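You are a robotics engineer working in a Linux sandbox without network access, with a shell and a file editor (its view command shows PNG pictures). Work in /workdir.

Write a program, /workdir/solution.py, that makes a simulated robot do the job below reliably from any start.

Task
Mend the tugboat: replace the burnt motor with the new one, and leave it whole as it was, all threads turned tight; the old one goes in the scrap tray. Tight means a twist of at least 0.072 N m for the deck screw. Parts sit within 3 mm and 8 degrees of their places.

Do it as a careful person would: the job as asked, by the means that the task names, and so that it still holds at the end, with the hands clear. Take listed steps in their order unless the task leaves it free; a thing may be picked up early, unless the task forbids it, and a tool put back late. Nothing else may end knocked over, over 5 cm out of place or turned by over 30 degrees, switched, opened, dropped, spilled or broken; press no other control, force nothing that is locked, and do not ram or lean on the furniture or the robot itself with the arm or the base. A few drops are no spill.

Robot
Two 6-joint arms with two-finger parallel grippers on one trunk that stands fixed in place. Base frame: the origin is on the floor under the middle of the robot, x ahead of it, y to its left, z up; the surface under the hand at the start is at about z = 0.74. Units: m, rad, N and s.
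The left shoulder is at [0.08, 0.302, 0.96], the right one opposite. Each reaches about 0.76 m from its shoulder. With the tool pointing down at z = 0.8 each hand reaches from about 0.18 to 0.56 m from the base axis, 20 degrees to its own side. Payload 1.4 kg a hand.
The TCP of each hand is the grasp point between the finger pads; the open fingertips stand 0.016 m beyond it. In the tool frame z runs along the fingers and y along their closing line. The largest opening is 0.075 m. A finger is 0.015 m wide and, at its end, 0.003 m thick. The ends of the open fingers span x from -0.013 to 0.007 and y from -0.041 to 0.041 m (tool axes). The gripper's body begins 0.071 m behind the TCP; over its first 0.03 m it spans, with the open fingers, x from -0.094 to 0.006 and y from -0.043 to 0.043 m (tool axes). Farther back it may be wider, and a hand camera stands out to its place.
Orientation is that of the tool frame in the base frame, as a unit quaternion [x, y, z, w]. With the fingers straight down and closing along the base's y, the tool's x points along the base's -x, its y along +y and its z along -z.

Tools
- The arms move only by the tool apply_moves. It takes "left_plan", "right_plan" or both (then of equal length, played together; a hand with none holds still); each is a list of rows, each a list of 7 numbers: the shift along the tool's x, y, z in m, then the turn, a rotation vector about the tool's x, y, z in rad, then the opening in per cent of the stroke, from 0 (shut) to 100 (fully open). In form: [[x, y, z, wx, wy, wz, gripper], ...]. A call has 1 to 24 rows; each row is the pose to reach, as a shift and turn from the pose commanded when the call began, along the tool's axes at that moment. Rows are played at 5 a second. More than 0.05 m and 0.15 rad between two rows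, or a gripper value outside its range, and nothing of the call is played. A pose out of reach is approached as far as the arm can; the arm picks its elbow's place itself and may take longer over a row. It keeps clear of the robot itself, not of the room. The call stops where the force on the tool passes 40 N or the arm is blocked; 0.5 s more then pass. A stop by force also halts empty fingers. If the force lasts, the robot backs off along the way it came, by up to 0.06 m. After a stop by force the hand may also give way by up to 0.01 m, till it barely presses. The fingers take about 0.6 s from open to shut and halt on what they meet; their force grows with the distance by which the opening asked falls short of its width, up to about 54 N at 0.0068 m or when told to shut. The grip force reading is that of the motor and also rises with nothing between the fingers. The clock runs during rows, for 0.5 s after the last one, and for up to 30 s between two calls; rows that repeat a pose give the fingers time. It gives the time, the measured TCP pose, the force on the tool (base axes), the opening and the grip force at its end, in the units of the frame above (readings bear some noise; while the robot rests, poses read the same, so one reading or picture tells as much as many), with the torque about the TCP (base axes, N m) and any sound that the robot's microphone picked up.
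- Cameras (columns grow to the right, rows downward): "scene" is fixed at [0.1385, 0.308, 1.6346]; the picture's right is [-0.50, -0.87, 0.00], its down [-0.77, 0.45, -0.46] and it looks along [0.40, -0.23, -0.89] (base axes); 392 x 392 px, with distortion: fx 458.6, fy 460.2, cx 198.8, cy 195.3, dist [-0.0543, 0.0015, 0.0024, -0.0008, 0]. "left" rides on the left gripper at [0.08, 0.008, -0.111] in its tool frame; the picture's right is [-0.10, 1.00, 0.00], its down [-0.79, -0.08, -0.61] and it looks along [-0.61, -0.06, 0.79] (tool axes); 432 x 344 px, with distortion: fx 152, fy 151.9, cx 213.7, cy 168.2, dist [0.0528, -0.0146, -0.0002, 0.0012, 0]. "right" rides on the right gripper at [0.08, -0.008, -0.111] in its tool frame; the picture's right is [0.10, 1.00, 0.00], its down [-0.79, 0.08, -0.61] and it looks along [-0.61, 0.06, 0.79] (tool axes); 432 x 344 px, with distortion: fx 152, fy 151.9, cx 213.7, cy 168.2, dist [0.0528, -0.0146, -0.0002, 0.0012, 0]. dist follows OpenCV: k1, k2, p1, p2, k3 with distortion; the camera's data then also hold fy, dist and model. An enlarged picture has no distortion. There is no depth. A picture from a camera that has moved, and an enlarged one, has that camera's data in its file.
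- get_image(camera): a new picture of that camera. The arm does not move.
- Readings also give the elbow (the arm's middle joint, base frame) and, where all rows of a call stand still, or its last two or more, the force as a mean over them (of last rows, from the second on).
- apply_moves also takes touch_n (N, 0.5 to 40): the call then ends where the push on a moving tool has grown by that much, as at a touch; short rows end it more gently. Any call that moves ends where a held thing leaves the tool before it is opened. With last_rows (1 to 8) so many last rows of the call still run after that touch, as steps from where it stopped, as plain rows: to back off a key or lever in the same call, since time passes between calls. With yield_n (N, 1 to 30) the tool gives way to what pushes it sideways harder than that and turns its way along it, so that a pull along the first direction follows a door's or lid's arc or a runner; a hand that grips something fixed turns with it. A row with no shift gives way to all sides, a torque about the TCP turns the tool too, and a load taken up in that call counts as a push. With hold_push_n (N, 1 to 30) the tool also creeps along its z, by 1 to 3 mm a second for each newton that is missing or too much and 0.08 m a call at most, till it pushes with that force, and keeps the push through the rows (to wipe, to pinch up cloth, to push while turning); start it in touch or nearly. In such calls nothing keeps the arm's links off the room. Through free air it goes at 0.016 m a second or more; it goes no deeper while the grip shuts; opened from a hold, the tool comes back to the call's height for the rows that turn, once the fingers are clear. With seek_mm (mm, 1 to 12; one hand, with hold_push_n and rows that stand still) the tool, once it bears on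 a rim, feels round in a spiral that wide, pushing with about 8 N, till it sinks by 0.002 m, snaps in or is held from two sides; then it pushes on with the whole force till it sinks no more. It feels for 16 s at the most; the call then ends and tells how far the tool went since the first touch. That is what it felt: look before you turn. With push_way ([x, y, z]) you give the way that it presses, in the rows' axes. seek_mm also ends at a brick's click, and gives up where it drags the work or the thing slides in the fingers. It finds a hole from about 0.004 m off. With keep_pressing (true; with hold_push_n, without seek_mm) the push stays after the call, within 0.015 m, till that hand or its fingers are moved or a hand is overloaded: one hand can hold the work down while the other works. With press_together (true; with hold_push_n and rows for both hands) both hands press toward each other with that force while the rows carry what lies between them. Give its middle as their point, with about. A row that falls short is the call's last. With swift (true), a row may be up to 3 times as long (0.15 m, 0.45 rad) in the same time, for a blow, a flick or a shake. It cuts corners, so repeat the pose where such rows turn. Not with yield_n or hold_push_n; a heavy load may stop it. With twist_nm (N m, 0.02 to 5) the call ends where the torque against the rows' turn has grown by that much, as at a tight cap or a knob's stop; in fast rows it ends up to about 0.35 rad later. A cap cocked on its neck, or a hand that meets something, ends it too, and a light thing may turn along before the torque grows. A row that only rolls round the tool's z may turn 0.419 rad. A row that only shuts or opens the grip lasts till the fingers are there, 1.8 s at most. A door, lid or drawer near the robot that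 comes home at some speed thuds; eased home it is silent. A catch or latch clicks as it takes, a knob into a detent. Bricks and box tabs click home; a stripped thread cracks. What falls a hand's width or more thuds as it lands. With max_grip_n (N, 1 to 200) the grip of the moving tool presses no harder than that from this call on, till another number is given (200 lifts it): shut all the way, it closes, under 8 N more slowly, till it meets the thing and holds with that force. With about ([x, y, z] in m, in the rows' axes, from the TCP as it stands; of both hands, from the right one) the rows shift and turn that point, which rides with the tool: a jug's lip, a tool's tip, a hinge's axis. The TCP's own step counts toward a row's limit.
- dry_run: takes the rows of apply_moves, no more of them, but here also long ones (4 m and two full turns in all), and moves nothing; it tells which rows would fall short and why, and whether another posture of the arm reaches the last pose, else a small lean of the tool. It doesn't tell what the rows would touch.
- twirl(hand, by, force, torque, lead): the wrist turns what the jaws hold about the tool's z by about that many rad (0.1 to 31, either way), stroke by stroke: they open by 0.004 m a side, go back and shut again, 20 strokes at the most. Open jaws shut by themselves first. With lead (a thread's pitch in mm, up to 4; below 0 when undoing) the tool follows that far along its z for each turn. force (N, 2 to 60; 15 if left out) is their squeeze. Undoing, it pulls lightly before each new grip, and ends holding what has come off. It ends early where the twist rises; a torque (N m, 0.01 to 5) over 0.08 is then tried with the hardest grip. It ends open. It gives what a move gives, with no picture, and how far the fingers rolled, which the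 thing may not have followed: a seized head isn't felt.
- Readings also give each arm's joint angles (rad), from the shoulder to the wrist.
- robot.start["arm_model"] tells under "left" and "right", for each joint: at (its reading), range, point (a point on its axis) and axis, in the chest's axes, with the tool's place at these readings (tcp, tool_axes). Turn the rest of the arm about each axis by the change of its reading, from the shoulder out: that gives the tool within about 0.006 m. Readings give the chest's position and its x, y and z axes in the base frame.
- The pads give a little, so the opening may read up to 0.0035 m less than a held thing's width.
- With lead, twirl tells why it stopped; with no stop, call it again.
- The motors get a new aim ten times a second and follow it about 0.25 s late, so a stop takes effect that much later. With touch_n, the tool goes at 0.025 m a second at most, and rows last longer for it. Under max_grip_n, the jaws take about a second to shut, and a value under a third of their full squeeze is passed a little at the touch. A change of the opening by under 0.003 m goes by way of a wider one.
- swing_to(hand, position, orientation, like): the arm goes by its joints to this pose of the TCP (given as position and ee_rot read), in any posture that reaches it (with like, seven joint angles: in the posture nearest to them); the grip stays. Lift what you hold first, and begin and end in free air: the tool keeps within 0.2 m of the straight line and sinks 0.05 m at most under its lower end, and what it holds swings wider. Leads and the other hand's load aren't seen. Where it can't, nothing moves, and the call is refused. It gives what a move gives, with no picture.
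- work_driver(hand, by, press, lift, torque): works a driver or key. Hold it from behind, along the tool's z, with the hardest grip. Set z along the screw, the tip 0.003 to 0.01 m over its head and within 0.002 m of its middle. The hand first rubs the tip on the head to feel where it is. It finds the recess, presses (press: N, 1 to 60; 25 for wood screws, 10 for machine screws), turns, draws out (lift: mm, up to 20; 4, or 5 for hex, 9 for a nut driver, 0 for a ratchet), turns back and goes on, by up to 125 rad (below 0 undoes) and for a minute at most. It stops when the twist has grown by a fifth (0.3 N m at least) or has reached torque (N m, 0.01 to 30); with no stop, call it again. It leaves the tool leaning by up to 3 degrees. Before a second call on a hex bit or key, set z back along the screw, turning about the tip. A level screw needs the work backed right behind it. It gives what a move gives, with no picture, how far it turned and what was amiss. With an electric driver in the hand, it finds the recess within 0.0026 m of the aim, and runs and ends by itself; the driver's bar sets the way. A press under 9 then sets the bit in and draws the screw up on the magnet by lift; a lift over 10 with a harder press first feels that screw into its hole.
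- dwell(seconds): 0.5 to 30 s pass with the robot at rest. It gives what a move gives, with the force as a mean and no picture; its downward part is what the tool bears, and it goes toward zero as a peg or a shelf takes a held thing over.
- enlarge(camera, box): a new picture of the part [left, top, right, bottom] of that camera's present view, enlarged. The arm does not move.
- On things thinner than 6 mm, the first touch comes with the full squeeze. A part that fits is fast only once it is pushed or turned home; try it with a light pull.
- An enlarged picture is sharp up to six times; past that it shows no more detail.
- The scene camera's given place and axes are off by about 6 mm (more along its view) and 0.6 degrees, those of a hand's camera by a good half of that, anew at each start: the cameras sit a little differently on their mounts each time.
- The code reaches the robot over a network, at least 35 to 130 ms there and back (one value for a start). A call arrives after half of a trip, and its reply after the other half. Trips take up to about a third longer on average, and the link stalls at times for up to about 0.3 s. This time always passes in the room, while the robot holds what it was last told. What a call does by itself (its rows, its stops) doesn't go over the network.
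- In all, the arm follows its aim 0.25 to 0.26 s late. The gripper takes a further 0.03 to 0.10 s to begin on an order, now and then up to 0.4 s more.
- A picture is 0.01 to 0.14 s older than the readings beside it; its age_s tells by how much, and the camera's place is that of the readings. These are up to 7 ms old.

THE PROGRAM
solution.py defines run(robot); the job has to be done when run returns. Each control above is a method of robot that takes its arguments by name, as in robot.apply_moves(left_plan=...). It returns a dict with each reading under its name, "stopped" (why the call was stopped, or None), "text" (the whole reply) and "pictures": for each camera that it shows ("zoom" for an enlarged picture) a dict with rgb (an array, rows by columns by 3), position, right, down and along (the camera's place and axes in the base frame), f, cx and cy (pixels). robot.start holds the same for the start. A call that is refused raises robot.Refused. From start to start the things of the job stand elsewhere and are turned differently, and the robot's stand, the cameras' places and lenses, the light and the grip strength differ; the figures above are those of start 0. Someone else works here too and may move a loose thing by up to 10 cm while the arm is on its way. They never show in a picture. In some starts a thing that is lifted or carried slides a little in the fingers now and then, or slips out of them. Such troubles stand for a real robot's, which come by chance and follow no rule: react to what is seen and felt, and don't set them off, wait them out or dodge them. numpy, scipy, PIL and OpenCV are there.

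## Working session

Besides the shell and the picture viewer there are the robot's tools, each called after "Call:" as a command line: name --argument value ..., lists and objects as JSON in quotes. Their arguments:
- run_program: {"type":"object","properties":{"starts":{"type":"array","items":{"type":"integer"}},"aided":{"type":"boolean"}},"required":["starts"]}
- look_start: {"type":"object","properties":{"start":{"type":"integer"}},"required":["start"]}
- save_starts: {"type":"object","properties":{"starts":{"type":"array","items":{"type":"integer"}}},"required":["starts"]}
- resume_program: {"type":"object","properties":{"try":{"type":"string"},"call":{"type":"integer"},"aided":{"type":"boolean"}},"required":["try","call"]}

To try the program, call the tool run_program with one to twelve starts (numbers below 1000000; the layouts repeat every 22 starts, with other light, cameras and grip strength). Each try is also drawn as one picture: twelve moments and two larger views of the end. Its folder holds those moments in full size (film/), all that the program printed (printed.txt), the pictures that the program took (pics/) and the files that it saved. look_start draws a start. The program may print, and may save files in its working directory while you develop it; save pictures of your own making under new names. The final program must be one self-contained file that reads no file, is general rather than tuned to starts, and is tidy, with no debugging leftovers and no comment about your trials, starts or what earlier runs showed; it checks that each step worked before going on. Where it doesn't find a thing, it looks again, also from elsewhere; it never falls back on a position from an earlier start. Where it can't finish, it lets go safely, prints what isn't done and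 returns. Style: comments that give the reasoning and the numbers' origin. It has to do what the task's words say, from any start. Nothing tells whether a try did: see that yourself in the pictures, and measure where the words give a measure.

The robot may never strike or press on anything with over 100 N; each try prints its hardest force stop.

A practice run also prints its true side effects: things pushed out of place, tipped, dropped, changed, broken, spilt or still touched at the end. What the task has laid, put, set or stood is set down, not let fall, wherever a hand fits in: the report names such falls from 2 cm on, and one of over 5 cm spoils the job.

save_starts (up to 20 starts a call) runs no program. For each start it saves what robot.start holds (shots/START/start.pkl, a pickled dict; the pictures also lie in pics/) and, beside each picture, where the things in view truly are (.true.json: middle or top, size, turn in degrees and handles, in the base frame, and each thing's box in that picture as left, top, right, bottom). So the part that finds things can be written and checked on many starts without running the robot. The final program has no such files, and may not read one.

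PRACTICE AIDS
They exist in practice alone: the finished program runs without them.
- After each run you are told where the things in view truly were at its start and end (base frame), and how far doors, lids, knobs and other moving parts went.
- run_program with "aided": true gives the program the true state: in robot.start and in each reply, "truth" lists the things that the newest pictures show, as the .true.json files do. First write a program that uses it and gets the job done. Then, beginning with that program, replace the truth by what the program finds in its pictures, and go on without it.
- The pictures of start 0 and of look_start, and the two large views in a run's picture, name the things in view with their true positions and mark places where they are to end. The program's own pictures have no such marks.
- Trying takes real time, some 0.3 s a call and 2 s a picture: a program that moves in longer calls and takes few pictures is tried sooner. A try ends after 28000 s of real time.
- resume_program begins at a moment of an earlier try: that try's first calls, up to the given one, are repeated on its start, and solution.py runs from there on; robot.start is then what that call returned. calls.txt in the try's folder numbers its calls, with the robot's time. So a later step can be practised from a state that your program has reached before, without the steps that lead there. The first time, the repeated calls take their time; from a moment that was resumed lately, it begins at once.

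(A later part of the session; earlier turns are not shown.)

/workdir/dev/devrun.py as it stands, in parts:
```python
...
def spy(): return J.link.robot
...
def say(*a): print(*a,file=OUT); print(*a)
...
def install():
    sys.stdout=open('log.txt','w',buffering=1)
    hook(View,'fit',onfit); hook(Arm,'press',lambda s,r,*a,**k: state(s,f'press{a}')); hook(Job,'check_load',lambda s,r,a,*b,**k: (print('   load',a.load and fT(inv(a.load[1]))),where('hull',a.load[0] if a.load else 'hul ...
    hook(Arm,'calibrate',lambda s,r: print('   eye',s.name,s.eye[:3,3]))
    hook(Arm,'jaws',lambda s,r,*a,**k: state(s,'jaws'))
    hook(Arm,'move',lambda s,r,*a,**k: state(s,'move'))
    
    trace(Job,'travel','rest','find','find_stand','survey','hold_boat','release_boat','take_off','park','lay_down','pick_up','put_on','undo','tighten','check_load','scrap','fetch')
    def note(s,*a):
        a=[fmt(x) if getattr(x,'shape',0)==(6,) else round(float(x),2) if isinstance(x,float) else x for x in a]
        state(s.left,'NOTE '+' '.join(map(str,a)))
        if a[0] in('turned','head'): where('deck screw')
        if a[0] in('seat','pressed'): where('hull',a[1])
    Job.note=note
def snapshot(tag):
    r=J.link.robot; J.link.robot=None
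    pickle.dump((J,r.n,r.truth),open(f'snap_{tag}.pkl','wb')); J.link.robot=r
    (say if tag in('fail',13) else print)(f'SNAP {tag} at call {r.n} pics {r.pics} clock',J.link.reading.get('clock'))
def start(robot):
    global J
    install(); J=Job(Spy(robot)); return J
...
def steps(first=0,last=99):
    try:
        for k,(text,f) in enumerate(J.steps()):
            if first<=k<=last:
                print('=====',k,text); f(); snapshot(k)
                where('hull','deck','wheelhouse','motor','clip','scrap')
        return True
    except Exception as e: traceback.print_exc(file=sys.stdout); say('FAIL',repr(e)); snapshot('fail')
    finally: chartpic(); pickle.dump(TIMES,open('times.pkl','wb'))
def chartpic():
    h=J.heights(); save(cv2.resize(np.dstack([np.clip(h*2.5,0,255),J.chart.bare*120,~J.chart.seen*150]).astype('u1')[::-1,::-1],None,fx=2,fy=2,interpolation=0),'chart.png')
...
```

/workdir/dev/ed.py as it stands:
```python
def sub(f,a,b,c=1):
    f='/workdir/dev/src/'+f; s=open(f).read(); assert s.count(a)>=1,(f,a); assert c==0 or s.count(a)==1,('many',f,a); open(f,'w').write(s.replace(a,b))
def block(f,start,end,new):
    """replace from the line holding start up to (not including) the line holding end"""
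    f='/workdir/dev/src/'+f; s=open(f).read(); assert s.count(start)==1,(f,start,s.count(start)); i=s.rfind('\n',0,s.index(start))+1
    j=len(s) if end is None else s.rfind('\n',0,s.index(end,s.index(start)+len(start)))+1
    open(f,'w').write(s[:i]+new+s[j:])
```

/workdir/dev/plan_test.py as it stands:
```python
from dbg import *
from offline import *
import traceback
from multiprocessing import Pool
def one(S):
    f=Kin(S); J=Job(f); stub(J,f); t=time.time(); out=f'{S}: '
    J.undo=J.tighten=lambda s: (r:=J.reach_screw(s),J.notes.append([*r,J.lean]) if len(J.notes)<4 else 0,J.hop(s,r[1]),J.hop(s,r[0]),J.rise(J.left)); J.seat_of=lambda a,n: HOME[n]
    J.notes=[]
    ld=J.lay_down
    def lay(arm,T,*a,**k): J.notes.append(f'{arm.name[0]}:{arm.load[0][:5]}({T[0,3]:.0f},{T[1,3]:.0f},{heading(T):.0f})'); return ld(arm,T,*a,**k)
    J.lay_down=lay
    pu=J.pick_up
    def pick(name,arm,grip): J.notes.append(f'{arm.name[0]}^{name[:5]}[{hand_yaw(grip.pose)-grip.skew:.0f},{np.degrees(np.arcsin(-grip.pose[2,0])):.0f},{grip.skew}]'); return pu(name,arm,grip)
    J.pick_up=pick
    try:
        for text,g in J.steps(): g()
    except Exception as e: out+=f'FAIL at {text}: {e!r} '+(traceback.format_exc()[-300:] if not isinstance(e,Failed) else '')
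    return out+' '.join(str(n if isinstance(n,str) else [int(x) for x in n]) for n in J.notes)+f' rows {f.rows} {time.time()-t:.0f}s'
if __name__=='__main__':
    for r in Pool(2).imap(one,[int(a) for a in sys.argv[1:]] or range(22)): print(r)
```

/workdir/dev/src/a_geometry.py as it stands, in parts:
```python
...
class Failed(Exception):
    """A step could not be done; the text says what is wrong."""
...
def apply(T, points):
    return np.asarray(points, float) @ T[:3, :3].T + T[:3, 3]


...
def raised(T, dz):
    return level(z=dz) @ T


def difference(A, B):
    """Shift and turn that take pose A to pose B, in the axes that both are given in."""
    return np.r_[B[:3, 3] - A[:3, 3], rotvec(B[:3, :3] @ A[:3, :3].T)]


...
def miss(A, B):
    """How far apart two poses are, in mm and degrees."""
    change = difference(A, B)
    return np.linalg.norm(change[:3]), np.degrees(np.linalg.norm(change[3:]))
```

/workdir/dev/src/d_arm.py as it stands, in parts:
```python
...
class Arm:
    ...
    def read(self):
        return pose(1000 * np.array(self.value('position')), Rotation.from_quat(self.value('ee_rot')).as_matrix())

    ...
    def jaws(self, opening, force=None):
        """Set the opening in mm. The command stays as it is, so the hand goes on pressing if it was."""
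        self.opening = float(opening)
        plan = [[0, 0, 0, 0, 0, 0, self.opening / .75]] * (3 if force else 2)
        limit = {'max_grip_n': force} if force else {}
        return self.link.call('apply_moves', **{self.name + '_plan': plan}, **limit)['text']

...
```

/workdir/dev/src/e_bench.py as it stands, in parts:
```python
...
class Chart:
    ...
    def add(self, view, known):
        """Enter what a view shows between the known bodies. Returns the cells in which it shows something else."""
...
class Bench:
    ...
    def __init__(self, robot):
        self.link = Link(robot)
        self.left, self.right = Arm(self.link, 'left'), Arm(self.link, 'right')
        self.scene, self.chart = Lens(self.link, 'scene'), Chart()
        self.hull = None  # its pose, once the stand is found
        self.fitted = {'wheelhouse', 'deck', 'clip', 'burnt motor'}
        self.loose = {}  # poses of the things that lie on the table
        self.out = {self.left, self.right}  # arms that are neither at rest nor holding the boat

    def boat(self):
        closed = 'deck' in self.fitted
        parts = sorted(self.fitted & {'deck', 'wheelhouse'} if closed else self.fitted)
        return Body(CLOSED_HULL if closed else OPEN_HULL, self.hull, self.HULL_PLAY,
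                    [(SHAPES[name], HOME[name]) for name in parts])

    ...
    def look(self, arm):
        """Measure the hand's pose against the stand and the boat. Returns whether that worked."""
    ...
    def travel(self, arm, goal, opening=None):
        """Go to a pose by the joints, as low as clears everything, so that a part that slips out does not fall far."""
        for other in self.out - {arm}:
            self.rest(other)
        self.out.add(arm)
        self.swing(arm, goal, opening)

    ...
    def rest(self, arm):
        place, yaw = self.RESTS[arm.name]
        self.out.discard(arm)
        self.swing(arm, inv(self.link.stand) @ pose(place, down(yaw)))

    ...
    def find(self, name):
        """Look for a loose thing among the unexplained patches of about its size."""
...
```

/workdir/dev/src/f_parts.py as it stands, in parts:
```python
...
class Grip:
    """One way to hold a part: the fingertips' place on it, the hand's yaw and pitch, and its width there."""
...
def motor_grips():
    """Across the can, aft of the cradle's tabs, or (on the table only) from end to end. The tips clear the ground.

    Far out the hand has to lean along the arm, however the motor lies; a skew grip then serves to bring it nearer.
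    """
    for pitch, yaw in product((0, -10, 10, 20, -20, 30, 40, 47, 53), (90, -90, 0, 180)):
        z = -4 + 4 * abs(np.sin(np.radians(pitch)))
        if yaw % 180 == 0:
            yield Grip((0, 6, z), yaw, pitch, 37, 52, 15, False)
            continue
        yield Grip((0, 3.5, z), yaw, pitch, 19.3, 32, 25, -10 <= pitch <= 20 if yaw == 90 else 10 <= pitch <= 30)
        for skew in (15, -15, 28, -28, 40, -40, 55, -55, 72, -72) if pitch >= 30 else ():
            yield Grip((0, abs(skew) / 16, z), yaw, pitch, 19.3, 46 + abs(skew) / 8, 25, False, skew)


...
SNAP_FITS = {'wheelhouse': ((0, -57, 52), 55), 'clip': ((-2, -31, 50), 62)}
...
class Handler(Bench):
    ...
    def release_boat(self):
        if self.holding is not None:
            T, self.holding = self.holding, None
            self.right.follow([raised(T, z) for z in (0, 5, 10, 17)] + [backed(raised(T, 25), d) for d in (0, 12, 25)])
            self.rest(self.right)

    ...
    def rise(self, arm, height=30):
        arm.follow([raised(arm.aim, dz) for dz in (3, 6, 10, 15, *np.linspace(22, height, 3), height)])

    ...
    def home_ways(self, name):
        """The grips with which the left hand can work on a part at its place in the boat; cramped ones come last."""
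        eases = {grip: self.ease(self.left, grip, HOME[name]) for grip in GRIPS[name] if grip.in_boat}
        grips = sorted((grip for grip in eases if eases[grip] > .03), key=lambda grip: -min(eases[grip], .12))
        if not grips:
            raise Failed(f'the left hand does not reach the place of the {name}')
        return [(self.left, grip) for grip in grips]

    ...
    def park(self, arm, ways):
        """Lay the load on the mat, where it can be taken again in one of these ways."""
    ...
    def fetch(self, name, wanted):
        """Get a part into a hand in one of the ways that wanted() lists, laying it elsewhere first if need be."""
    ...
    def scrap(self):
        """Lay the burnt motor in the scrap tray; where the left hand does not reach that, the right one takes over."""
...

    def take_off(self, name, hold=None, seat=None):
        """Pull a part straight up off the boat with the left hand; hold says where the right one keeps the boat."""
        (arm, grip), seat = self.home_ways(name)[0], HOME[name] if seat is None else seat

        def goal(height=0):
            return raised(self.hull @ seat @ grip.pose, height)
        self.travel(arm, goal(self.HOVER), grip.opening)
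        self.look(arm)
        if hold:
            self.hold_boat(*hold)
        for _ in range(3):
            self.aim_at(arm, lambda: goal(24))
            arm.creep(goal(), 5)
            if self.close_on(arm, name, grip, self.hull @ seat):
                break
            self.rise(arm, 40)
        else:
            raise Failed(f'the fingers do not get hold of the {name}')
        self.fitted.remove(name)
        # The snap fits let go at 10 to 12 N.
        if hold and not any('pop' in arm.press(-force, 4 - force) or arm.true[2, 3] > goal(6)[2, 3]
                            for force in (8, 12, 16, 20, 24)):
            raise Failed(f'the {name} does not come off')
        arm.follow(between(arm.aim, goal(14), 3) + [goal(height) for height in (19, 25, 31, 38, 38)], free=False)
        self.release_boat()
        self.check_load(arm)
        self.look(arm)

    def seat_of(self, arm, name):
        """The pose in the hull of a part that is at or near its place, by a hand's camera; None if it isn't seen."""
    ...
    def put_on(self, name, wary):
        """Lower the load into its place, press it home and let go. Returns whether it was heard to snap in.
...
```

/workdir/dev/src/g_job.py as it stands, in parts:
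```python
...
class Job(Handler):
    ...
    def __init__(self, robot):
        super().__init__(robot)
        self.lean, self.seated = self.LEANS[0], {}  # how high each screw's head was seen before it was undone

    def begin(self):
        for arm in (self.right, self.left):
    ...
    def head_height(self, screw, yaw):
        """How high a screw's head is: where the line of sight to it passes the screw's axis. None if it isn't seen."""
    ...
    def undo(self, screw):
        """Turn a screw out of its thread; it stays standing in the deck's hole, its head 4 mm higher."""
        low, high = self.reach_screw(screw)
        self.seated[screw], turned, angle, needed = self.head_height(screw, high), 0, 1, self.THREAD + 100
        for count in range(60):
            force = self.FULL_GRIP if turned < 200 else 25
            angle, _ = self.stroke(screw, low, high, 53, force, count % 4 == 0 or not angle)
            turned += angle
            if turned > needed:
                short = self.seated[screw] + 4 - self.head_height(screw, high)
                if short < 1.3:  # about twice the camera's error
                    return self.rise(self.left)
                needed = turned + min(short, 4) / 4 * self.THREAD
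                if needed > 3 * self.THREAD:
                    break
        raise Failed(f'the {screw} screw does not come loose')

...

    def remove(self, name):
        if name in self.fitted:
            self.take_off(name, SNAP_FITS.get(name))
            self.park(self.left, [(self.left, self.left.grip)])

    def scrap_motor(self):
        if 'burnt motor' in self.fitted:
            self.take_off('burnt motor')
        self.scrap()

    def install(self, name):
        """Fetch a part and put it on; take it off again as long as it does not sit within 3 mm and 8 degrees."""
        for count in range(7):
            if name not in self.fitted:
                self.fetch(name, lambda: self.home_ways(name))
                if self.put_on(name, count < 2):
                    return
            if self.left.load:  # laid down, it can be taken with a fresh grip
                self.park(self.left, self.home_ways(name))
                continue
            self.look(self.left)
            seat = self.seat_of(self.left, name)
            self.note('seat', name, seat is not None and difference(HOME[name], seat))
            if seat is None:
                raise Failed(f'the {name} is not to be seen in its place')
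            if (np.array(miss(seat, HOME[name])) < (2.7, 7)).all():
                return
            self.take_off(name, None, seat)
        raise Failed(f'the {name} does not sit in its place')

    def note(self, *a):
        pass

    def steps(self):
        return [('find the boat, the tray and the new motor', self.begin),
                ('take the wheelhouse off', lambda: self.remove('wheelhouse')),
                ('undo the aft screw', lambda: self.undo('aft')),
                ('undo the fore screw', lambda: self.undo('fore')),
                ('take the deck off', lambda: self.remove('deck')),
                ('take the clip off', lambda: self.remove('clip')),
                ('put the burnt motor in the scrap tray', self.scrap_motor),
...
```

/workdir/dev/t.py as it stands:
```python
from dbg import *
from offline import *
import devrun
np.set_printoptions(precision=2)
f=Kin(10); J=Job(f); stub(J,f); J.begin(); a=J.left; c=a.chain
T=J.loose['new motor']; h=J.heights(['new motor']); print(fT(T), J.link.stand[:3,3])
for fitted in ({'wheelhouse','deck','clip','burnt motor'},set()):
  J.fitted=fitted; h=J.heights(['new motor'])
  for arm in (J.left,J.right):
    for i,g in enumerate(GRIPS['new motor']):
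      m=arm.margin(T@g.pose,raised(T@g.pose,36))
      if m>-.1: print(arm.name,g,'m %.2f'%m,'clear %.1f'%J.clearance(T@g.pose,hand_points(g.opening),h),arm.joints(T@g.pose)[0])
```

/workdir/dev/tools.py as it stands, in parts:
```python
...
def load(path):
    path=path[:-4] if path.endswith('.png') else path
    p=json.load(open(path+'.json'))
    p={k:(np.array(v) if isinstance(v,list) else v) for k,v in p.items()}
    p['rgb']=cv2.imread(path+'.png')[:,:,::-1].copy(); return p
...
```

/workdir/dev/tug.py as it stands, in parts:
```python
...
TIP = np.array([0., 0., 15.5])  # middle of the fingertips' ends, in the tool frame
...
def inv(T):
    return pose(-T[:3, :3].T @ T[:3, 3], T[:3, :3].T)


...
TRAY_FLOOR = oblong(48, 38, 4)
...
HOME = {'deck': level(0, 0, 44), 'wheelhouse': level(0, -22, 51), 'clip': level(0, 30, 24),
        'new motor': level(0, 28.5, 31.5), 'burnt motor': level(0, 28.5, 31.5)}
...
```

View /workdir/shots/10/pics/000_scene.png

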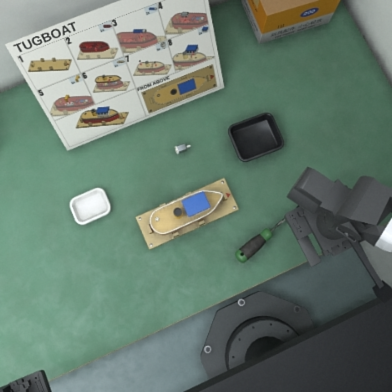

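```bash
cd /workdir/dev; cp -r src /tmp/src_backup_3; python3 - <<'E'
from ed import *
sub('f_parts.py',"(0, -10, 10, 20, -20, 30, 40, 47, 53)","(0, -10, 10, 20, -20, 30, 40, 46, 50, 53)")
sub('f_parts.py',"""        for skew in (15, -15, 28, -28, 40, -40, 55, -55, 72, -72) if pitch >= 30 else ():
            yield Grip((0, abs(skew) / 16, z), yaw, pitch, 19.3, 46 + abs(skew) / 8, 25, False, skew)""",
"""        for skew, side in product((15, 28, 38, 46, 55, 63, 72), (1, -1)) if pitch >= 30 else ():
            yield Grip((0, skew / 16, z), yaw, pitch, 19.3, 46 + skew / 8, 25, False, skew * side)""")
E
./build.sh; python3 t.py | grep -v "clear -" ; python3 plan_test.py
```

```text
(151.4 -50.8 7.5 | 0.0 0.0 175.0) [515.  76. 740.]
left Grip(yaw 90 pitch 50 skew 38) m 0.04 clear 2.0 [ 0.33  1.39  0.65  0.35  1.08 -0.47]
right Grip(yaw -90 pitch 50 skew -38) m 0.03 clear 1.7 [ 0.43  1.43  0.59  0.29  1.27 -0.26]
right Grip(yaw -90 pitch 50 skew -46) m 0.07 clear 2.0 [ 0.45  1.37  0.71  0.2   1.4  -0.15]
right Grip(yaw -90 pitch 50 skew -55) m 0.09 clear 2.0 [ 0.48  1.35  0.76  0.16  1.54 -0.03]
right Grip(yaw -90 pitch 53 skew -46) m 0.12 clear 1.9 [ 0.45  1.32  0.85  0.06  1.39 -0.14]
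left Grip(yaw 90 pitch 50 skew 38) m 0.04 clear 2.0 [ 0.33  1.39  0.65  0.35  1.08 -0.47]
right Grip(yaw -90 pitch 50 skew -38) m 0.03 clear 1.7 [ 0.43  1.43  0.59  0.29  1.27 -0.26]
right Grip(yaw -90 pitch 50 skew -46) m 0.07 clear 2.0 [ 0.45  1.37  0.71  0.2   1.4  -0.15]
right Grip(yaw -90 pitch 50 skew -55) m 0.09 clear 2.0 [ 0.48  1.35  0.76  0.16  1.54 -0.03]
right Grip(yaw -90 pitch 53 skew -46) m 0.12 clear 1.9 [ 0.45  1.32  0.85  0.06  1.39 -0.14]
0: l:wheel(-94,36,0) [-87, 62, 20] [-95, 55, 20] l:deck(-190,36,0) l:clip(-78,116,0) l:burnt(65,-204,-128) l^new m[90,20,0] l^clip[90,-0,0] l^deck[-0,5,0] l^wheel[90,-20,0] rows 1647 6s
1: l:wheel(-94,36,0) [-87, 62, 20] [-92, 57, 20] l:deck(-190,36,0) l:clip(-78,116,0) l:burnt(-14,148,0) l^burnt[90,10,0] l:burnt(49,-209,-123) l^new m[90,30,-15] l:new m(-14,148,0) l^new m[90,-0,0] l^clip[90,-0,0] l^deck[-0,20,0] l^wheel[90,-20,0] rows 1982 12s
2: l:wheel(-94,36,0) [-90, 60, 20] [-95, 35, 20] l:deck(-190,84,0) l:clip(-78,116,0) l:burnt(-14,148,0) l^burnt[-90,30,0] l:burnt(66,-210,50) l^new m[90,-0,0] l^clip[90,-0,0] l^deck[-0,20,0] l^wheel[90,-20,0] rows 1893 9s
3: l:wheel(-94,36,0) [-95, 55, 20] [-112, 37, 20] l:deck(98,52,0) l:clip(-78,116,0) l:burnt(-14,148,0) l^burnt[-90,20,0] l:burnt(-8,-246,37) r^new m[-0,30,0] r:new m(-94,-60,0) l^new m[-90,10,0] l^clip[90,-20,0] l^deck[-0,30,0] l^wheel[-90,30,0] rows 2074 10s
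4: l:wheel(-94,4,0) [-90, 60, 20] [-100, 50, 20] l:deck(-78,196,0) l:clip(18,164,0) l:burnt(-190,36,0) l^burnt[-90,10,0] l:burnt(11,-228,49) l^new m[90,-0,0] l^clip[90,-0,0] l^deck[-0,20,0] l^wheel[90,-20,0] rows 1875 9s
5: l:wheel(-94,36,0) [-87, 62, 20] [-92, 57, 20] l:deck(-190,36,0) l:clip(-78,116,0) l:burnt(0,-208,-126) l^new m[180,40,0] l:new m(-78,-44,90) l^new m[-90,10,0] l^clip[90,-0,0] l^deck[-0,20,0] l^wheel[90,-20,0] rows 1876 7s
6: l:wheel(-94,36,0) [-75, 65, 20] [-75, 40, 20] l:deck(-190,36,0) l:clip(-78,116,0) l:burnt(-14,148,0) l^burnt[90,20,0] l:burnt(-10,-248,-127) l^new m[90,10,0] l^clip[90,-20,0] l^deck[-0,20,0] l^wheel[90,-30,0] rows 1935 8s
7: l:wheel(-94,84,0) [-97, 52, 20] [-90, 20, 28] l:deck(-190,84,0) l:clip(-46,164,0) l:burnt(18,148,0) l^burnt[-90,30,0] l:burnt(38,-211,46) l^new m[-90,20,0] l^clip[90,-10,0] l^deck[-0,20,0] l^wheel[-90,40,0] rows 1870 10s
8: l:wheel(-94,36,0) [-87, 62, 20] [-92, 57, 20] l:deck(-190,36,0) l:clip(-78,116,0) l:burnt(-14,148,0) l^burnt[90,20,0] l:burnt(86,-285,-130) l^new m[90,20,0] l^clip[90,-0,0] l^deck[-0,20,0] l^wheel[90,-20,0] rows 1810 9s
9: l:wheel(-94,36,0) [-87, 62, 20] [-95, 55, 20] l:deck(98,36,0) l:clip(-78,116,0) l:burnt(-14,148,0) l^burnt[90,20,0] l:burnt(158,-249,-126) l^new m[-90,30,0] l^clip[90,-0,0] l^deck[-0,20,0] l^wheel[90,-20,0] rows 1861 9s
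10: l:wheel(-94,36,0) [-90, 60, 20] [-95, 35, 20] l:deck(-190,36,0) l:clip(-78,116,0) l:burnt(-78,180,-30) l^burnt[90,-0,0] l:burnt(-78,180,-30) r^burnt[90,50,0] r:burnt(100,-227,-75) r^new m[-90,53,-46] r:new m(-94,180,120) l^new m[-90,10,0] l^clip[90,-0,0] l^deck[-0,20,0] l^wheel[90,-20,0] rows 2268 17s
11: l:wheel(-94,36,0) [-87, 62, 20] [-92, 57, 20] l:deck(-190,36,0) l:clip(-78,116,0) l:burnt(-14,148,0) l^burnt[90,20,0] l:burnt(108,-200,-120) l^new m[-90,30,0] l^clip[90,-0,0] l^deck[-0,20,0] l^wheel[90,-20,0] rows 1849 8s
12: l:wheel(-94,36,0) [-87, 62, 20] [-92, 57, 20] l:deck(-190,36,0) l:clip(-78,116,0) l:burnt(-94,-60,-30) r^burnt[90,30,0] r:burnt(151,-263,-71) r^new m[-90,46,0] r:new m(-94,-44,90) l^new m[-90,10,0] l^clip[90,-0,0] l^deck[-0,20,0] l^wheel[90,-20,0] rows 2065 10s
13: l:wheel(-94,36,0) [-95, 55, 20] [-112, 37, 20] l:deck(98,52,0) l:clip(-78,116,0) l:burnt(-94,-60,0) r^burnt[90,-0,0] r:burnt(63,-318,-44) l^new m[180,40,0] l:new m(-78,-44,90) l^new m[-90,10,0] l^clip[90,-20,0] l^deck[-0,30,0] l^wheel[-90,30,0] rows 2066 10s
14: l:wheel(-94,36,0) [-90, 60, 20] [-95, 55, 20] l:deck(-190,36,0) l:clip(-78,116,0) l:burnt(-14,148,0) l^burnt[90,20,0] l:burnt(74,-266,-133) l^new m[-90,30,0] l^clip[90,-0,0] l^deck[-0,20,0] l^wheel[90,-20,0] rows 1831 8s
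15: l:wheel(-94,36,0) [-87, 62, 20] [-92, 57, 20] l:deck(98,36,0) l:clip(-78,116,0) l:burnt(-14,148,0) l^burnt[90,10,0] l:burnt(116,-175,-120) l^new m[90,20,0] l^clip[90,-0,0] l^deck[-0,20,0] l^wheel[90,-20,0] rows 1821 8s
16: l:wheel(-94,36,0) [-87, 62, 20] [-92, 57, 20] l:deck(98,36,0) l:clip(-78,116,0) l:burnt(-14,148,0) l^burnt[90,30,0] l:burnt(160,-260,-124) l^new m[90,20,0] l^clip[90,-0,0] l^deck[-0,20,0] l^wheel[90,-20,0] rows 1796 10s
17: l:wheel(-94,36,0) [-90, 60, 20] [-100, 50, 20] l:deck(-190,36,0) l:clip(-78,116,0) l:burnt(-14,148,0) l^burnt[90,30,0] l:burnt(54,-282,-132) l^new m[90,40,0] l:new m(-62,180,0) l^new m[90,-0,0] l^clip[90,-0,0] l^deck[-0,20,0] l^wheel[90,-20,0] rows 1973 9s
18: l:wheel(-94,36,0) [-87, 62, 20] [-92, 57, 20] l:deck(-190,36,0) l:clip(-78,116,0) l:burnt(-14,148,0) l^burnt[-90,20,0] l:burnt(82,-249,55) l^new m[-90,53,-28] l:new m(-94,-60,30) l^new m[-90,10,0] l^clip[90,-0,0] l^deck[-0,20,0] l^wheel[90,-20,0] rows 2033 10s
19: l:wheel(-94,36,0) [-87, 62, 20] [-92, 57, 20] l:deck(98,36,0) l:clip(-78,116,0) l:burnt(-14,148,0) l^burnt[90,30,0] l:burnt(126,-295,-128) l^new m[-90,40,46] l:new m(-14,148,0) l^new m[90,-0,0] l^clip[90,-0,0] l^deck[-0,20,0] l^wheel[90,-20,0] rows 1996 10s
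20: l:wheel(-94,36,0) [-92, 57, 20] [-97, 52, 20] l:deck(-190,36,0) l:clip(-78,116,0) l:burnt(-14,148,0) l^burnt[90,20,0] l:burnt(17,-262,-139) l^new m[180,53,0] l:new m(-94,-60,90) l^new m[-90,10,0] l^clip[90,-0,0] l^deck[-0,20,0] l^wheel[90,-30,0] rows 2009 10s
21: l:wheel(-94,116,0) [-87, 62, 20] [-92, 57, 20] l:deck(-174,-12,0) l:clip(-14,164,0) l:burnt(-94,-76,-30) l^burnt[90,20,0] l:burnt(81,-209,-122) l^new m[90,-0,0] l^clip[90,-0,0] l^deck[-0,20,0] l^wheel[90,-20,0] rows 1783 10s
```

```bash
cd /workdir/dev; python3 - <<'E'
from ed import *
# seats remembered for parts that sit crooked
sub('f_parts.py',"""    def take_off(self, name, hold=None, seat=None):
        \"\"\"Pull a part straight up off the boat with the left hand; hold says where the right one keeps the boat.\"\"\"
        (arm, grip), seat = self.home_ways(name)[0], HOME[name] if seat is None else seat
""","""    def take_off(self, name):
        \"\"\"Pull a part straight up off the boat with the left hand; against a snap fit the right one keeps the boat.\"\"\"
        (arm, grip), seat = self.home_ways(name)[0], self.crooked.get(name, HOME[name])
        hold = None if name in self.crooked else SNAP_FITS.get(name)
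""")
sub('f_parts.py',"""        self.fitted.remove(name)
""","""        self.fitted.remove(name)
        self.crooked.pop(name, None)
""")
sub('e_bench.py',"""        self.loose = {}  # poses""","""        self.crooked = {}  # poses in the hull of those of them that do not sit right
        self.loose = {}  # poses""")
block('g_job.py',"    def remove(self, name):","    def note(self","""    def remove(self, name):
        if name in self.fitted:
            self.take_off(name)
        if self.left.load:
            self.park(self.left, [(self.left, self.left.grip)])

    def scrap_motor(self):
        if 'burnt motor' in self.fitted:
            self.take_off('burnt motor')
        if not self.scrapped():
            self.scrap()

    def scrapped(self):
        if 'burnt motor' not in self.loose:
            return False
        place = apply(inv(self.loose['scrap tray']), self.loose['burnt motor'][:3, 3])
        return (np.abs(place[:2]) < TRAY_FLOOR[1, :2]).all()

    def inspect(self, name):
        \"\"\"Look how a part sits on the boat and note it if that is not within 3 mm and 8 degrees of its place.\"\"\"
        self.look(self.left)
        seat = self.seat_of(self.left, name)
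        self.note('seat', name, seat is not None and difference(HOME[name], seat))
        if seat is not None and (np.array(miss(seat, HOME[name])) > (2.7, 7)).any():
            self.crooked[name] = seat
        return seat is not None

    def install(self, name):
        \"\"\"Fetch a part and put it on; take it off again as long as it does not sit right.\"\"\"
        for count in range(7):
            if name in self.crooked:
                self.take_off(name)
            if name not in self.fitted:
                self.fetch(name, lambda: self.home_ways(name))
                if self.put_on(name, count < 2):
                    return
            if self.left.load:  # laid down, it can be taken with a fresh grip
                self.park(self.left, self.home_ways(name))
            elif not self.inspect(name):
                raise Failed(f'the {name} is not to be seen in its place')
            elif name not in self.crooked:
                return
        raise Failed(f'the {name} does not sit in its place')

    # Mishaps

    def recover(self):
        \"\"\"Get the hands into the open, and find a part that has slipped out: back on the boat, or on the table.\"\"\"
        for arm in self.out:
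            if arm.load and arm.gap < arm.grip.width - 3.5:
                self.missing, arm.load = arm.load[0], None
                arm.jaws(arm.grip.opening)
            if apply(arm.true, TIP)[2] < 100:
                self.rise(arm, 35)
        self.release_boat()
        name = self.missing
        if name is None:
            return
        self.travel(self.left, raised(self.hull @ HOME[name] @ self.home_ways(name)[0][1].pose, self.HOVER), 54)
        if self.inspect(name):
            self.fitted.add(name)
        else:
            self.find(name)
        self.missing = None

    def give_up(self):
        \"\"\"Leave things safe: the boat let go, any part laid down, and the arms drawn back.\"\"\"
        actions = [self.release_boat]
        for arm in (self.left, self.right):
            actions += [lambda arm=arm: arm.load and self.park(arm, [(arm, arm.grip)]), lambda arm=arm: self.rest(arm)]
        for action in actions:
            try:
                action()
            except (Failed, self.link.robot.Refused) as error:
                print(f'While drawing back: {error}')

    def attempt(self, text, step):
        for count in range(4):
            try:
                if count:
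                    self.recover()
                step()
                return True
            except (Failed, self.link.robot.Refused) as error:
                print(f'While trying to {text}: {error}')
        return False

""")
sub('g_job.py',"""        self.lean, self.seated = self.LEANS[0], {}  # how high each screw's head was seen before it was undone
""","""        self.lean, self.seated = self.LEANS[0], {}  # how high each screw's head was seen before it was undone
        self.missing = None  # a part that has slipped out and is not yet found
""")
sub('g_job.py',"""        self.seated[screw], turned, angle, needed = self.head_height(screw, high), 0, 1, self.THREAD + 100
""","""        self.seated.setdefault(screw, self.head_height(screw, high))
        turned, angle, needed = 0, 1, self.THREAD + 100
""")
open('/workdir/dev/src/h_run.py','w').write('''

def run(robot):
    job = Job(robot)
    steps = job.steps()
    while steps and job.attempt(*steps[0]):
        steps.pop(0)
    if steps:
        job.give_up()
        print('Not done: ' + '; '.join(text for text, _ in steps) + '.')
    else:
        print('The tugboat is mended.')
''')
s=open('devrun.py').read()
s=s.replace("print('=====',k,text); f(); snapshot(k)","""print('=====',k,text)
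                def g():
                    try: f()
                    except Exception as e: traceback.print_exc(file=sys.stdout); say(f'  #{spy().n} step',k,repr(e)); snapshot(f'err{spy().n}'); raise
                if not J.attempt(text,g): raise Failed('gave up at '+text)
                snapshot(k)""")
s=s.replace("'scrap','fetch')","'scrap','fetch','recover','inspect')")
open('devrun.py','w').write(s)
E
tail -c 300 src/g_job.py | cat -A | tail -3; ./build.sh; python3 plan_test.py 0 10
cat > /workdir/solution.py <<'E'
import sys; sys.path.insert(0,'/workdir/dev')
import devrun as D
from dbg import *
def run(robot):
    J=D.start(robot); D.steps(0)
E
```

```text
                ('tighten the fore screw', lambda: self.tighten('fore')),$
                ('put the wheelhouse on', lambda: self.install('wheelhouse')),$
                ('move the hands clear', lambda: self.rest(self.left))]$
0: l:wheel(-94,36,0) [-87, 62, 20] [-95, 55, 20] l:deck(-190,36,0) l:clip(-78,116,0) l:burnt(65,-204,-128) l^new m[90,20,0] l^clip[90,-0,0] l^deck[-0,5,0] l^wheel[90,-20,0] rows 1647 6s
10: l:wheel(-94,36,0) [-90, 60, 20] [-95, 35, 20] l:deck(-190,36,0) l:clip(-78,116,0) l:burnt(-78,180,-30) l^burnt[90,-0,0] l:burnt(-78,180,-30) r^burnt[90,50,0] r:burnt(100,-227,-75) r^new m[-90,53,-46] r:new m(-94,180,120) l^new m[-90,10,0] l^clip[90,-0,0] l^deck[-0,20,0] l^wheel[90,-20,0] rows 2268 19s
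```

Call:
run_program --starts '[22,23,24,25,26,27,28,29,30,31,32,33]' --aided true

```text
start 22: the program ran to its end; ended at 1080 s after 583 calls; force stops 0; side effects: none; picture: runs/049_start22/film.png
truly, at the start (base frame, m): tugboat hull middle [0.415, 0.176, 0.775], turned -90.0 degrees; new motor middle [0.506, 0.098, 0.748], turned 62.0 degrees; boat deck middle [0.415, 0.176, 0.805], turned -90.0 degrees; wheelhouse middle [0.415, 0.154, 0.808], turned -90.0 degrees; scrap tray top [0.48, -0.028, 0.744], turned -88.0 degrees; cross screwdriver middle [0.303, 0.042, 0.755], turned -109.0 degrees; scrap tray middle [0.48, -0.028, 0.752], turned -88.0 degrees; screw tray middle [0.525, 0.38, 0.746], turned -90.0 degrees
truly, at the end (base frame, m): tugboat hull middle [0.414, 0.175, 0.775], turned -91.0 degrees; boat deck middle [0.414, 0.175, 0.805], turned -90.0 degrees; deck screw middle [0.424, 0.245, 0.789], turned -108.0 degrees; wheelhouse middle [0.415, 0.153, 0.808], turned -89.0 degrees; burnt motor middle [0.483, -0.029, 0.752], turned -38.0 degrees; scrap tray top [0.48, -0.028, 0.744], turned -88.0 degrees; screw tray middle [0.525, 0.38, 0.746], turned -90.0 degrees; scrap tray middle [0.48, -0.028, 0.752], turned -88.0 degrees; cross screwdriver middle [0.303, 0.042, 0.755], turned -109.0 degrees
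SNAP 13 at call 583 pics 127 clock 1080.4

start 23: the program ran to its end; ended at 1108 s after 614 calls; force stops 0; side effects: none; picture: runs/049_start23/film.png
truly, at the start (base frame, m): tugboat hull middle [0.515, 0.176, 0.775], turned -90.0 degrees; new motor middle [0.66, 0.178, 0.748], turned 5.0 degrees; boat deck middle [0.515, 0.176, 0.805], turned -90.0 degrees; wheelhouse middle [0.515, 0.154, 0.808], turned -90.0 degrees; scrap tray top [0.574, -0.04, 0.744], turned 73.0 degrees; cross screwdriver middle [0.408, 0.034, 0.755], turned -80.0 degrees; scrap tray middle [0.574, -0.04, 0.752], turned 73.0 degrees; screw tray middle [0.625, 0.38, 0.746], turned -90.0 degrees
truly, at the end (base frame, m): tugboat hull middle [0.516, 0.176, 0.775], turned -89.0 degrees; new motor middle [0.516, 0.21, 0.772], turned 90.0 degrees; boat deck middle [0.516, 0.175, 0.805], turned -88.0 degrees; deck screw middle [0.524, 0.246, 0.789], turned -64.0 degrees; wheelhouse middle [0.517, 0.154, 0.808], turned -88.0 degrees; burnt motor middle [0.573, -0.041, 0.752], turned -34.0 degrees; scrap tray top [0.574, -0.04, 0.744], turned 73.0 degrees; screw tray middle [0.625, 0.38, 0.746], turned -90.0 degrees; cross screwdriver middle [0.408, 0.034, 0.755], turned -80.0 degrees
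SNAP 13 at call 614 pics 132 clock 1107.7

start 24: the program ran to its end; ended at 1185 s after 602 calls; force stops 0; side effects: none; picture: runs/049_start24/film.png
truly, at the start (base frame, m): tugboat hull middle [0.515, 0.076, 0.775], turned -90.0 degrees; new motor middle [0.366, 0.026, 0.748], turned -60.0 degrees; boat deck middle [0.515, 0.076, 0.805], turned -90.0 degrees; wheelhouse middle [0.515, 0.054, 0.808], turned -90.0 degrees; scrap tray top [0.581, -0.134, 0.744], turned -10.0 degrees; cross screwdriver middle [0.428, -0.18, 0.755], turned -64.0 degrees; scrap tray middle [0.581, -0.134, 0.752], turned -10.0 degrees; screw tray middle [0.625, 0.28, 0.746], turned -90.0 degrees
truly, at the end (base frame, m): tugboat hull middle [0.514, 0.075, 0.775], turned -91.0 degrees; new motor middle [0.515, 0.109, 0.772], turned 89.0 degrees; boat deck middle [0.514, 0.075, 0.805], turned -90.0 degrees; deck screw middle [0.525, 0.145, 0.789], turned -39.0 degrees; wheelhouse middle [0.514, 0.053, 0.808], turned -90.0 degrees; burnt motor middle [0.574, -0.13, 0.752], turned 141.0 degrees; scrap tray top [0.581, -0.134, 0.744], turned -10.0 degrees; cross screwdriver middle [0.428, -0.18, 0.755], turned -64.0 degrees; scrap tray middle [0.581, -0.134, 0.752], turned -10.0 degrees; screw tray middle [0.625, 0.28, 0.746], turned -90.0 degrees
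SNAP 13 at call 602 pics 121 clock 1184.8

start 25: the program ran to its end; ended at 1277 s after 674 calls; force stops 0; side effects: none; picture: runs/049_start25/film.png
truly, at the start (base frame, m): tugboat hull middle [0.465, 0.026, 0.775], turned -90.0 degrees; new motor middle [0.589, -0.247, 0.748], turned 83.0 degrees; boat deck middle [0.465, 0.026, 0.805], turned -90.0 degrees; wheelhouse middle [0.465, 0.004, 0.808], turned -90.0 degrees; scrap tray top [0.457, -0.22, 0.744], turned 42.0 degrees; cross screwdriver middle [0.315, -0.195, 0.755], turned -107.0 degrees; scrap tray middle [0.457, -0.22, 0.752], turned 42.0 degrees; screw tray middle [0.575, 0.23, 0.746], turned -90.0 degrees
truly, at the end (base frame, m): tugboat hull middle [0.466, 0.025, 0.775], turned -89.0 degrees; new motor middle [0.466, 0.058, 0.772], turned 92.0 degrees; boat deck middle [0.466, 0.025, 0.805], turned -89.0 degrees; wheelhouse middle [0.466, 0.003, 0.808], turned -90.0 degrees; burnt motor middle [0.446, -0.206, 0.752], turned 129.0 degrees; scrap tray top [0.458, -0.221, 0.744], turned 42.0 degrees; cross screwdriver middle [0.315, -0.195, 0.755], turned -107.0 degrees; scrap tray middle [0.458, -0.221, 0.752], turned 42.0 degrees; screw tray middle [0.575, 0.23, 0.746], turned -90.0 degrees
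SNAP 13 at call 674 pics 152 clock 1277.1

start 26: the program ran to its end; ended at 1151 s after 602 calls; force stops 0; side effects: none; picture: runs/049_start26/film.png
truly, at the start (base frame, m): tugboat hull middle [0.515, 0.126, 0.775], turned -90.0 degrees; new motor middle [0.383, 0.21, 0.748], turned -75.0 degrees; boat deck middle [0.515, 0.126, 0.805], turned -90.0 degrees; wheelhouse middle [0.515, 0.104, 0.808], turned -90.0 degrees; scrap tray top [0.526, -0.102, 0.744], turned -87.0 degrees; cross screwdriver middle [0.387, -0.067, 0.755], turned -80.0 degrees; scrap tray middle [0.526, -0.102, 0.752], turned -87.0 degrees; screw tray middle [0.625, 0.33, 0.746], turned -90.0 degrees
truly, at the end (base frame, m): tugboat hull middle [0.516, 0.125, 0.775], turned -89.0 degrees; new motor middle [0.516, 0.159, 0.772], turned 90.0 degrees; boat deck middle [0.516, 0.125, 0.805], turned -88.0 degrees; deck screw middle [0.524, 0.195, 0.789], turned -88.0 degrees; wheelhouse middle [0.516, 0.103, 0.808], turned -88.0 degrees; burnt motor middle [0.528, -0.105, 0.752], turned -41.0 degrees; scrap tray top [0.526, -0.102, 0.744], turned -87.0 degrees; cross screwdriver middle [0.387, -0.067, 0.755], turned -80.0 degrees; scrap tray middle [0.526, -0.102, 0.752], turned -87.0 degrees; screw tray middle [0.625, 0.33, 0.746], turned -90.0 degrees
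SNAP 13 at call 602 pics 127 clock 1151.0

start 27: the program ran to its end; ended at 1351 s after 1194 calls; force stops 0; side effects: none; picture: runs/049_start27/film.png
truly, at the start (base frame, m): tugboat hull middle [0.515, 0.176, 0.775], turned -90.0 degrees; new motor middle [0.609, 0.101, 0.748], turned -106.0 degrees; boat deck middle [0.515, 0.176, 0.805], turned -90.0 degrees; wheelhouse middle [0.515, 0.154, 0.808], turned -90.0 degrees; scrap tray top [0.515, -0.032, 0.744], turned 136.0 degrees; cross screwdriver middle [0.393, -0.067, 0.755], turned -94.0 degrees; scrap tray middle [0.515, -0.032, 0.752], turned 136.0 degrees; screw tray middle [0.625, 0.38, 0.746], turned -90.0 degrees
truly, at the end (base frame, m): tugboat hull middle [0.514, 0.175, 0.775], turned -90.0 degrees; new motor middle [0.609, 0.101, 0.748], turned -106.0 degrees; boat deck middle [0.435, 0.372, 0.761], turned -90.0 degrees; blue cell middle [0.53, 0.157, 0.769], turned -90.0 degrees; motor clip middle [0.42, 0.114, 0.749], turned -109.0 degrees; wheelhouse middle [0.42, 0.213, 0.756], turned -90.0 degrees; burnt motor middle [0.511, -0.032, 0.752], turned -37.0 degrees; scrap tray top [0.515, -0.032, 0.744], turned 136.0 degrees; screw tray middle [0.625, 0.38, 0.746], turned -90.0 degrees; tugboat leaflet middle [0.82, 0.266, 0.873], turned -99.0 degrees; scrap tray middle [0.515, -0.032, 0.752], turned 136.0 degrees; cross screwdriver middle [0.393, -0.067, 0.755], turned -94.0 degrees
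  #517 step 7 Failed('the new motor could not be picked up')
  #744 step 7 Failed('the new motor could not be picked up')
  #967 step 7 Failed('the new motor could not be picked up')
  #1194 step 7 Failed('the new motor could not be picked up')
FAIL Failed('gave up at put the new motor in')
SNAP fail at call 1194 pics 846 clock 1350.0

start 28: the program ran to its end; ended at 1343 s after 623 calls; force stops 0; side effects: none; picture: runs/049_start28/film.png
truly, at the start (base frame, m): tugboat hull middle [0.565, 0.176, 0.775], turned -90.0 degrees; new motor middle [0.481, 0.088, 0.748], turned -73.0 degrees; boat deck middle [0.565, 0.176, 0.805], turned -90.0 degrees; wheelhouse middle [0.565, 0.154, 0.808], turned -90.0 degrees; scrap tray top [0.555, -0.072, 0.744], turned -87.0 degrees; cross screwdriver middle [0.423, -0.049, 0.755], turned -110.0 degrees; scrap tray middle [0.555, -0.072, 0.752], turned -87.0 degrees
truly, at the end (base frame, m): tugboat hull middle [0.566, 0.176, 0.775], turned -89.0 degrees; new motor middle [0.565, 0.209, 0.772], turned 92.0 degrees; boat deck middle [0.566, 0.175, 0.805], turned -89.0 degrees; wheelhouse middle [0.566, 0.154, 0.808], turned -89.0 degrees; burnt motor middle [0.543, -0.061, 0.752], turned 143.0 degrees; scrap tray top [0.556, -0.072, 0.744], turned -87.0 degrees; cross screwdriver middle [0.423, -0.049, 0.755], turned -110.0 degrees; scrap tray middle [0.556, -0.072, 0.752], turned -87.0 degrees
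SNAP 13 at call 623 pics 121 clock 1343.3

start 29: the program ran to its end; ended at 1750 s after 882 calls; force stops 0; side effects: none; picture: runs/049_start29/film.png
truly, at the start (base frame, m): tugboat hull middle [0.515, 0.026, 0.775], turned -90.0 degrees; new motor middle [0.405, 0.022, 0.748], turned 171.0 degrees; boat deck middle [0.515, 0.026, 0.805], turned -90.0 degrees; wheelhouse middle [0.515, 0.004, 0.808], turned -90.0 degrees; scrap tray top [0.562, -0.193, 0.744], turned -64.0 degrees; cross screwdriver middle [0.363, -0.138, 0.755], turned -79.0 degrees; scrap tray middle [0.562, -0.193, 0.752], turned -64.0 degrees; screw tray middle [0.625, 0.23, 0.746], turned -90.0 degrees
truly, at the end (base frame, m): tugboat hull middle [0.516, 0.025, 0.775], turned -89.0 degrees; new motor middle [0.515, 0.059, 0.772], turned 92.0 degrees; boat deck middle [0.516, 0.024, 0.805], turned -88.0 degrees; wheelhouse middle [0.516, 0.003, 0.808], turned -89.0 degrees; burnt motor middle [0.547, -0.18, 0.752], turned 135.0 degrees; scrap tray top [0.562, -0.193, 0.744], turned -64.0 degrees; cross screwdriver middle [0.363, -0.138, 0.755], turned -79.0 degrees; scrap tray middle [0.562, -0.193, 0.752], turned -64.0 degrees
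SNAP 13 at call 882 pics 166 clock 1750.2

start 30: the program ran to its end; ended at 1165 s after 605 calls; force stops 0; side effects: none; picture: runs/049_start30/film.png
truly, at the start (base frame, m): tugboat hull middle [0.465, 0.176, 0.775], turned -90.0 degrees; new motor middle [0.557, 0.111, 0.748], turned -5.0 degrees; boat deck middle [0.465, 0.176, 0.805], turned -90.0 degrees; wheelhouse middle [0.465, 0.154, 0.808], turned -90.0 degrees; scrap tray top [0.551, -0.109, 0.744], turned 157.0 degrees; cross screwdriver middle [0.387, -0.123, 0.755], turned -100.0 degrees; screw tray middle [0.575, 0.38, 0.746], turned -90.0 degrees; scrap tray middle [0.551, -0.109, 0.752], turned 157.0 degrees
truly, at the end (base frame, m): tugboat hull middle [0.466, 0.176, 0.775], turned -89.0 degrees; boat deck middle [0.466, 0.176, 0.805], turned -88.0 degrees; deck screw middle [0.474, 0.246, 0.789], turned -86.0 degrees; wheelhouse middle [0.467, 0.154, 0.808], turned -87.0 degrees; burnt motor middle [0.547, -0.108, 0.752], turned 138.0 degrees; scrap tray top [0.551, -0.109, 0.744], turned 157.0 degrees; cross screwdriver middle [0.387, -0.123, 0.755], turned -100.0 degrees; screw tray middle [0.575, 0.38, 0.746], turned -90.0 degrees; scrap tray middle [0.551, -0.109, 0.752], turned 157.0 degrees
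SNAP 13 at call 605 pics 127 clock 1164.6

start 31: the program ran to its end; ended at 1134 s after 592 calls; force stops 0; side effects: none; picture: runs/049_start31/film.png
truly, at the start (base frame, m): tugboat hull middle [0.415, 0.176, 0.775], turned -90.0 degrees; new motor middle [0.527, 0.048, 0.748], turned -148.0 degrees; boat deck middle [0.415, 0.176, 0.805], turned -90.0 degrees; wheelhouse middle [0.415, 0.154, 0.808], turned -90.0 degrees; scrap tray top [0.573, -0.073, 0.744], turned -135.0 degrees; cross screwdriver middle [0.362, -0.091, 0.755], turned -96.0 degrees; screw tray middle [0.525, 0.38, 0.746], turned -90.0 degrees; scrap tray middle [0.573, -0.073, 0.752], turned -135.0 degrees; tugboat leaflet middle [0.694, 0.265, 0.873], turned -92.0 degrees
truly, at the end (base frame, m): tugboat hull middle [0.414, 0.175, 0.775], turned -92.0 degrees; boat deck middle [0.414, 0.174, 0.805], turned -91.0 degrees; deck screw middle [0.425, 0.245, 0.789], turned -109.0 degrees; wheelhouse middle [0.414, 0.153, 0.808], turned -90.0 degrees; burnt motor middle [0.557, -0.062, 0.752], turned 145.0 degrees; scrap tray top [0.573, -0.073, 0.744], turned -135.0 degrees; cross screwdriver middle [0.362, -0.091, 0.755], turned -96.0 degrees; screw tray middle [0.525, 0.38, 0.746], turned -90.0 degrees; scrap tray middle [0.573, -0.073, 0.752], turned -135.0 degrees
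SNAP 13 at call 592 pics 122 clock 1133.5

start 32: the program ran to its end; ended at 1311 s after 675 calls; force stops 0; side effects: none; picture: runs/049_start32/film.png
truly, at the start (base frame, m): tugboat hull middle [0.515, 0.076, 0.775], turned -90.0 degrees; new motor middle [0.666, 0.021, 0.748], turned -95.0 degrees; boat deck middle [0.515, 0.076, 0.805], turned -90.0 degrees; wheelhouse middle [0.515, 0.054, 0.808], turned -90.0 degrees; scrap tray top [0.615, -0.151, 0.744], turned 87.0 degrees; cross screwdriver middle [0.395, -0.084, 0.755], turned -74.0 degrees; screw tray middle [0.625, 0.28, 0.746], turned -90.0 degrees; scrap tray middle [0.615, -0.151, 0.752], turned 87.0 degrees
truly, at the end (base frame, m): tugboat hull middle [0.515, 0.076, 0.775], turned -91.0 degrees; new motor middle [0.515, 0.11, 0.772], turned 88.0 degrees; boat deck middle [0.515, 0.076, 0.805], turned -90.0 degrees; wheelhouse middle [0.514, 0.054, 0.808], turned -90.0 degrees; burnt motor middle [0.619, -0.151, 0.752], turned 14.0 degrees; scrap tray top [0.616, -0.151, 0.744], turned 87.0 degrees; cross screwdriver middle [0.395, -0.084, 0.755], turned -74.0 degrees
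SNAP 13 at call 675 pics 152 clock 1311.3

start 33: the program ran to its end; ended at 1368 s after 698 calls; force stops 0; side effects: none; picture: runs/049_start33/film.png
truly, at the start (base frame, m): tugboat hull middle [0.515, 0.176, 0.775], turned -90.0 degrees; new motor middle [0.531, -0.024, 0.748], turned 120.0 degrees; boat deck middle [0.515, 0.176, 0.805], turned -90.0 degrees; wheelhouse middle [0.515, 0.154, 0.808], turned -90.0 degrees; scrap tray top [0.633, -0.03, 0.744], turned 81.0 degrees; cross screwdriver middle [0.5, -0.194, 0.755], turned -91.0 degrees; screw tray middle [0.625, 0.38, 0.746], turned -90.0 degrees; scrap tray middle [0.633, -0.03, 0.752], turned 81.0 degrees
truly, at the end (base frame, m): tugboat hull middle [0.516, 0.175, 0.775], turned -90.0 degrees; new motor middle [0.516, 0.209, 0.772], turned 90.0 degrees; boat deck middle [0.516, 0.175, 0.805], turned -88.0 degrees; wheelhouse middle [0.517, 0.153, 0.808], turned -86.0 degrees; burnt motor middle [0.631, -0.031, 0.752], turned 150.0 degrees; scrap tray top [0.633, -0.03, 0.744], turned 81.0 degrees; cross screwdriver middle [0.5, -0.194, 0.755], turned -91.0 degrees; screw tray middle [0.625, 0.38, 0.746], turned -90.0 degrees
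SNAP 13 at call 698 pics 136 clock 1367.6
```

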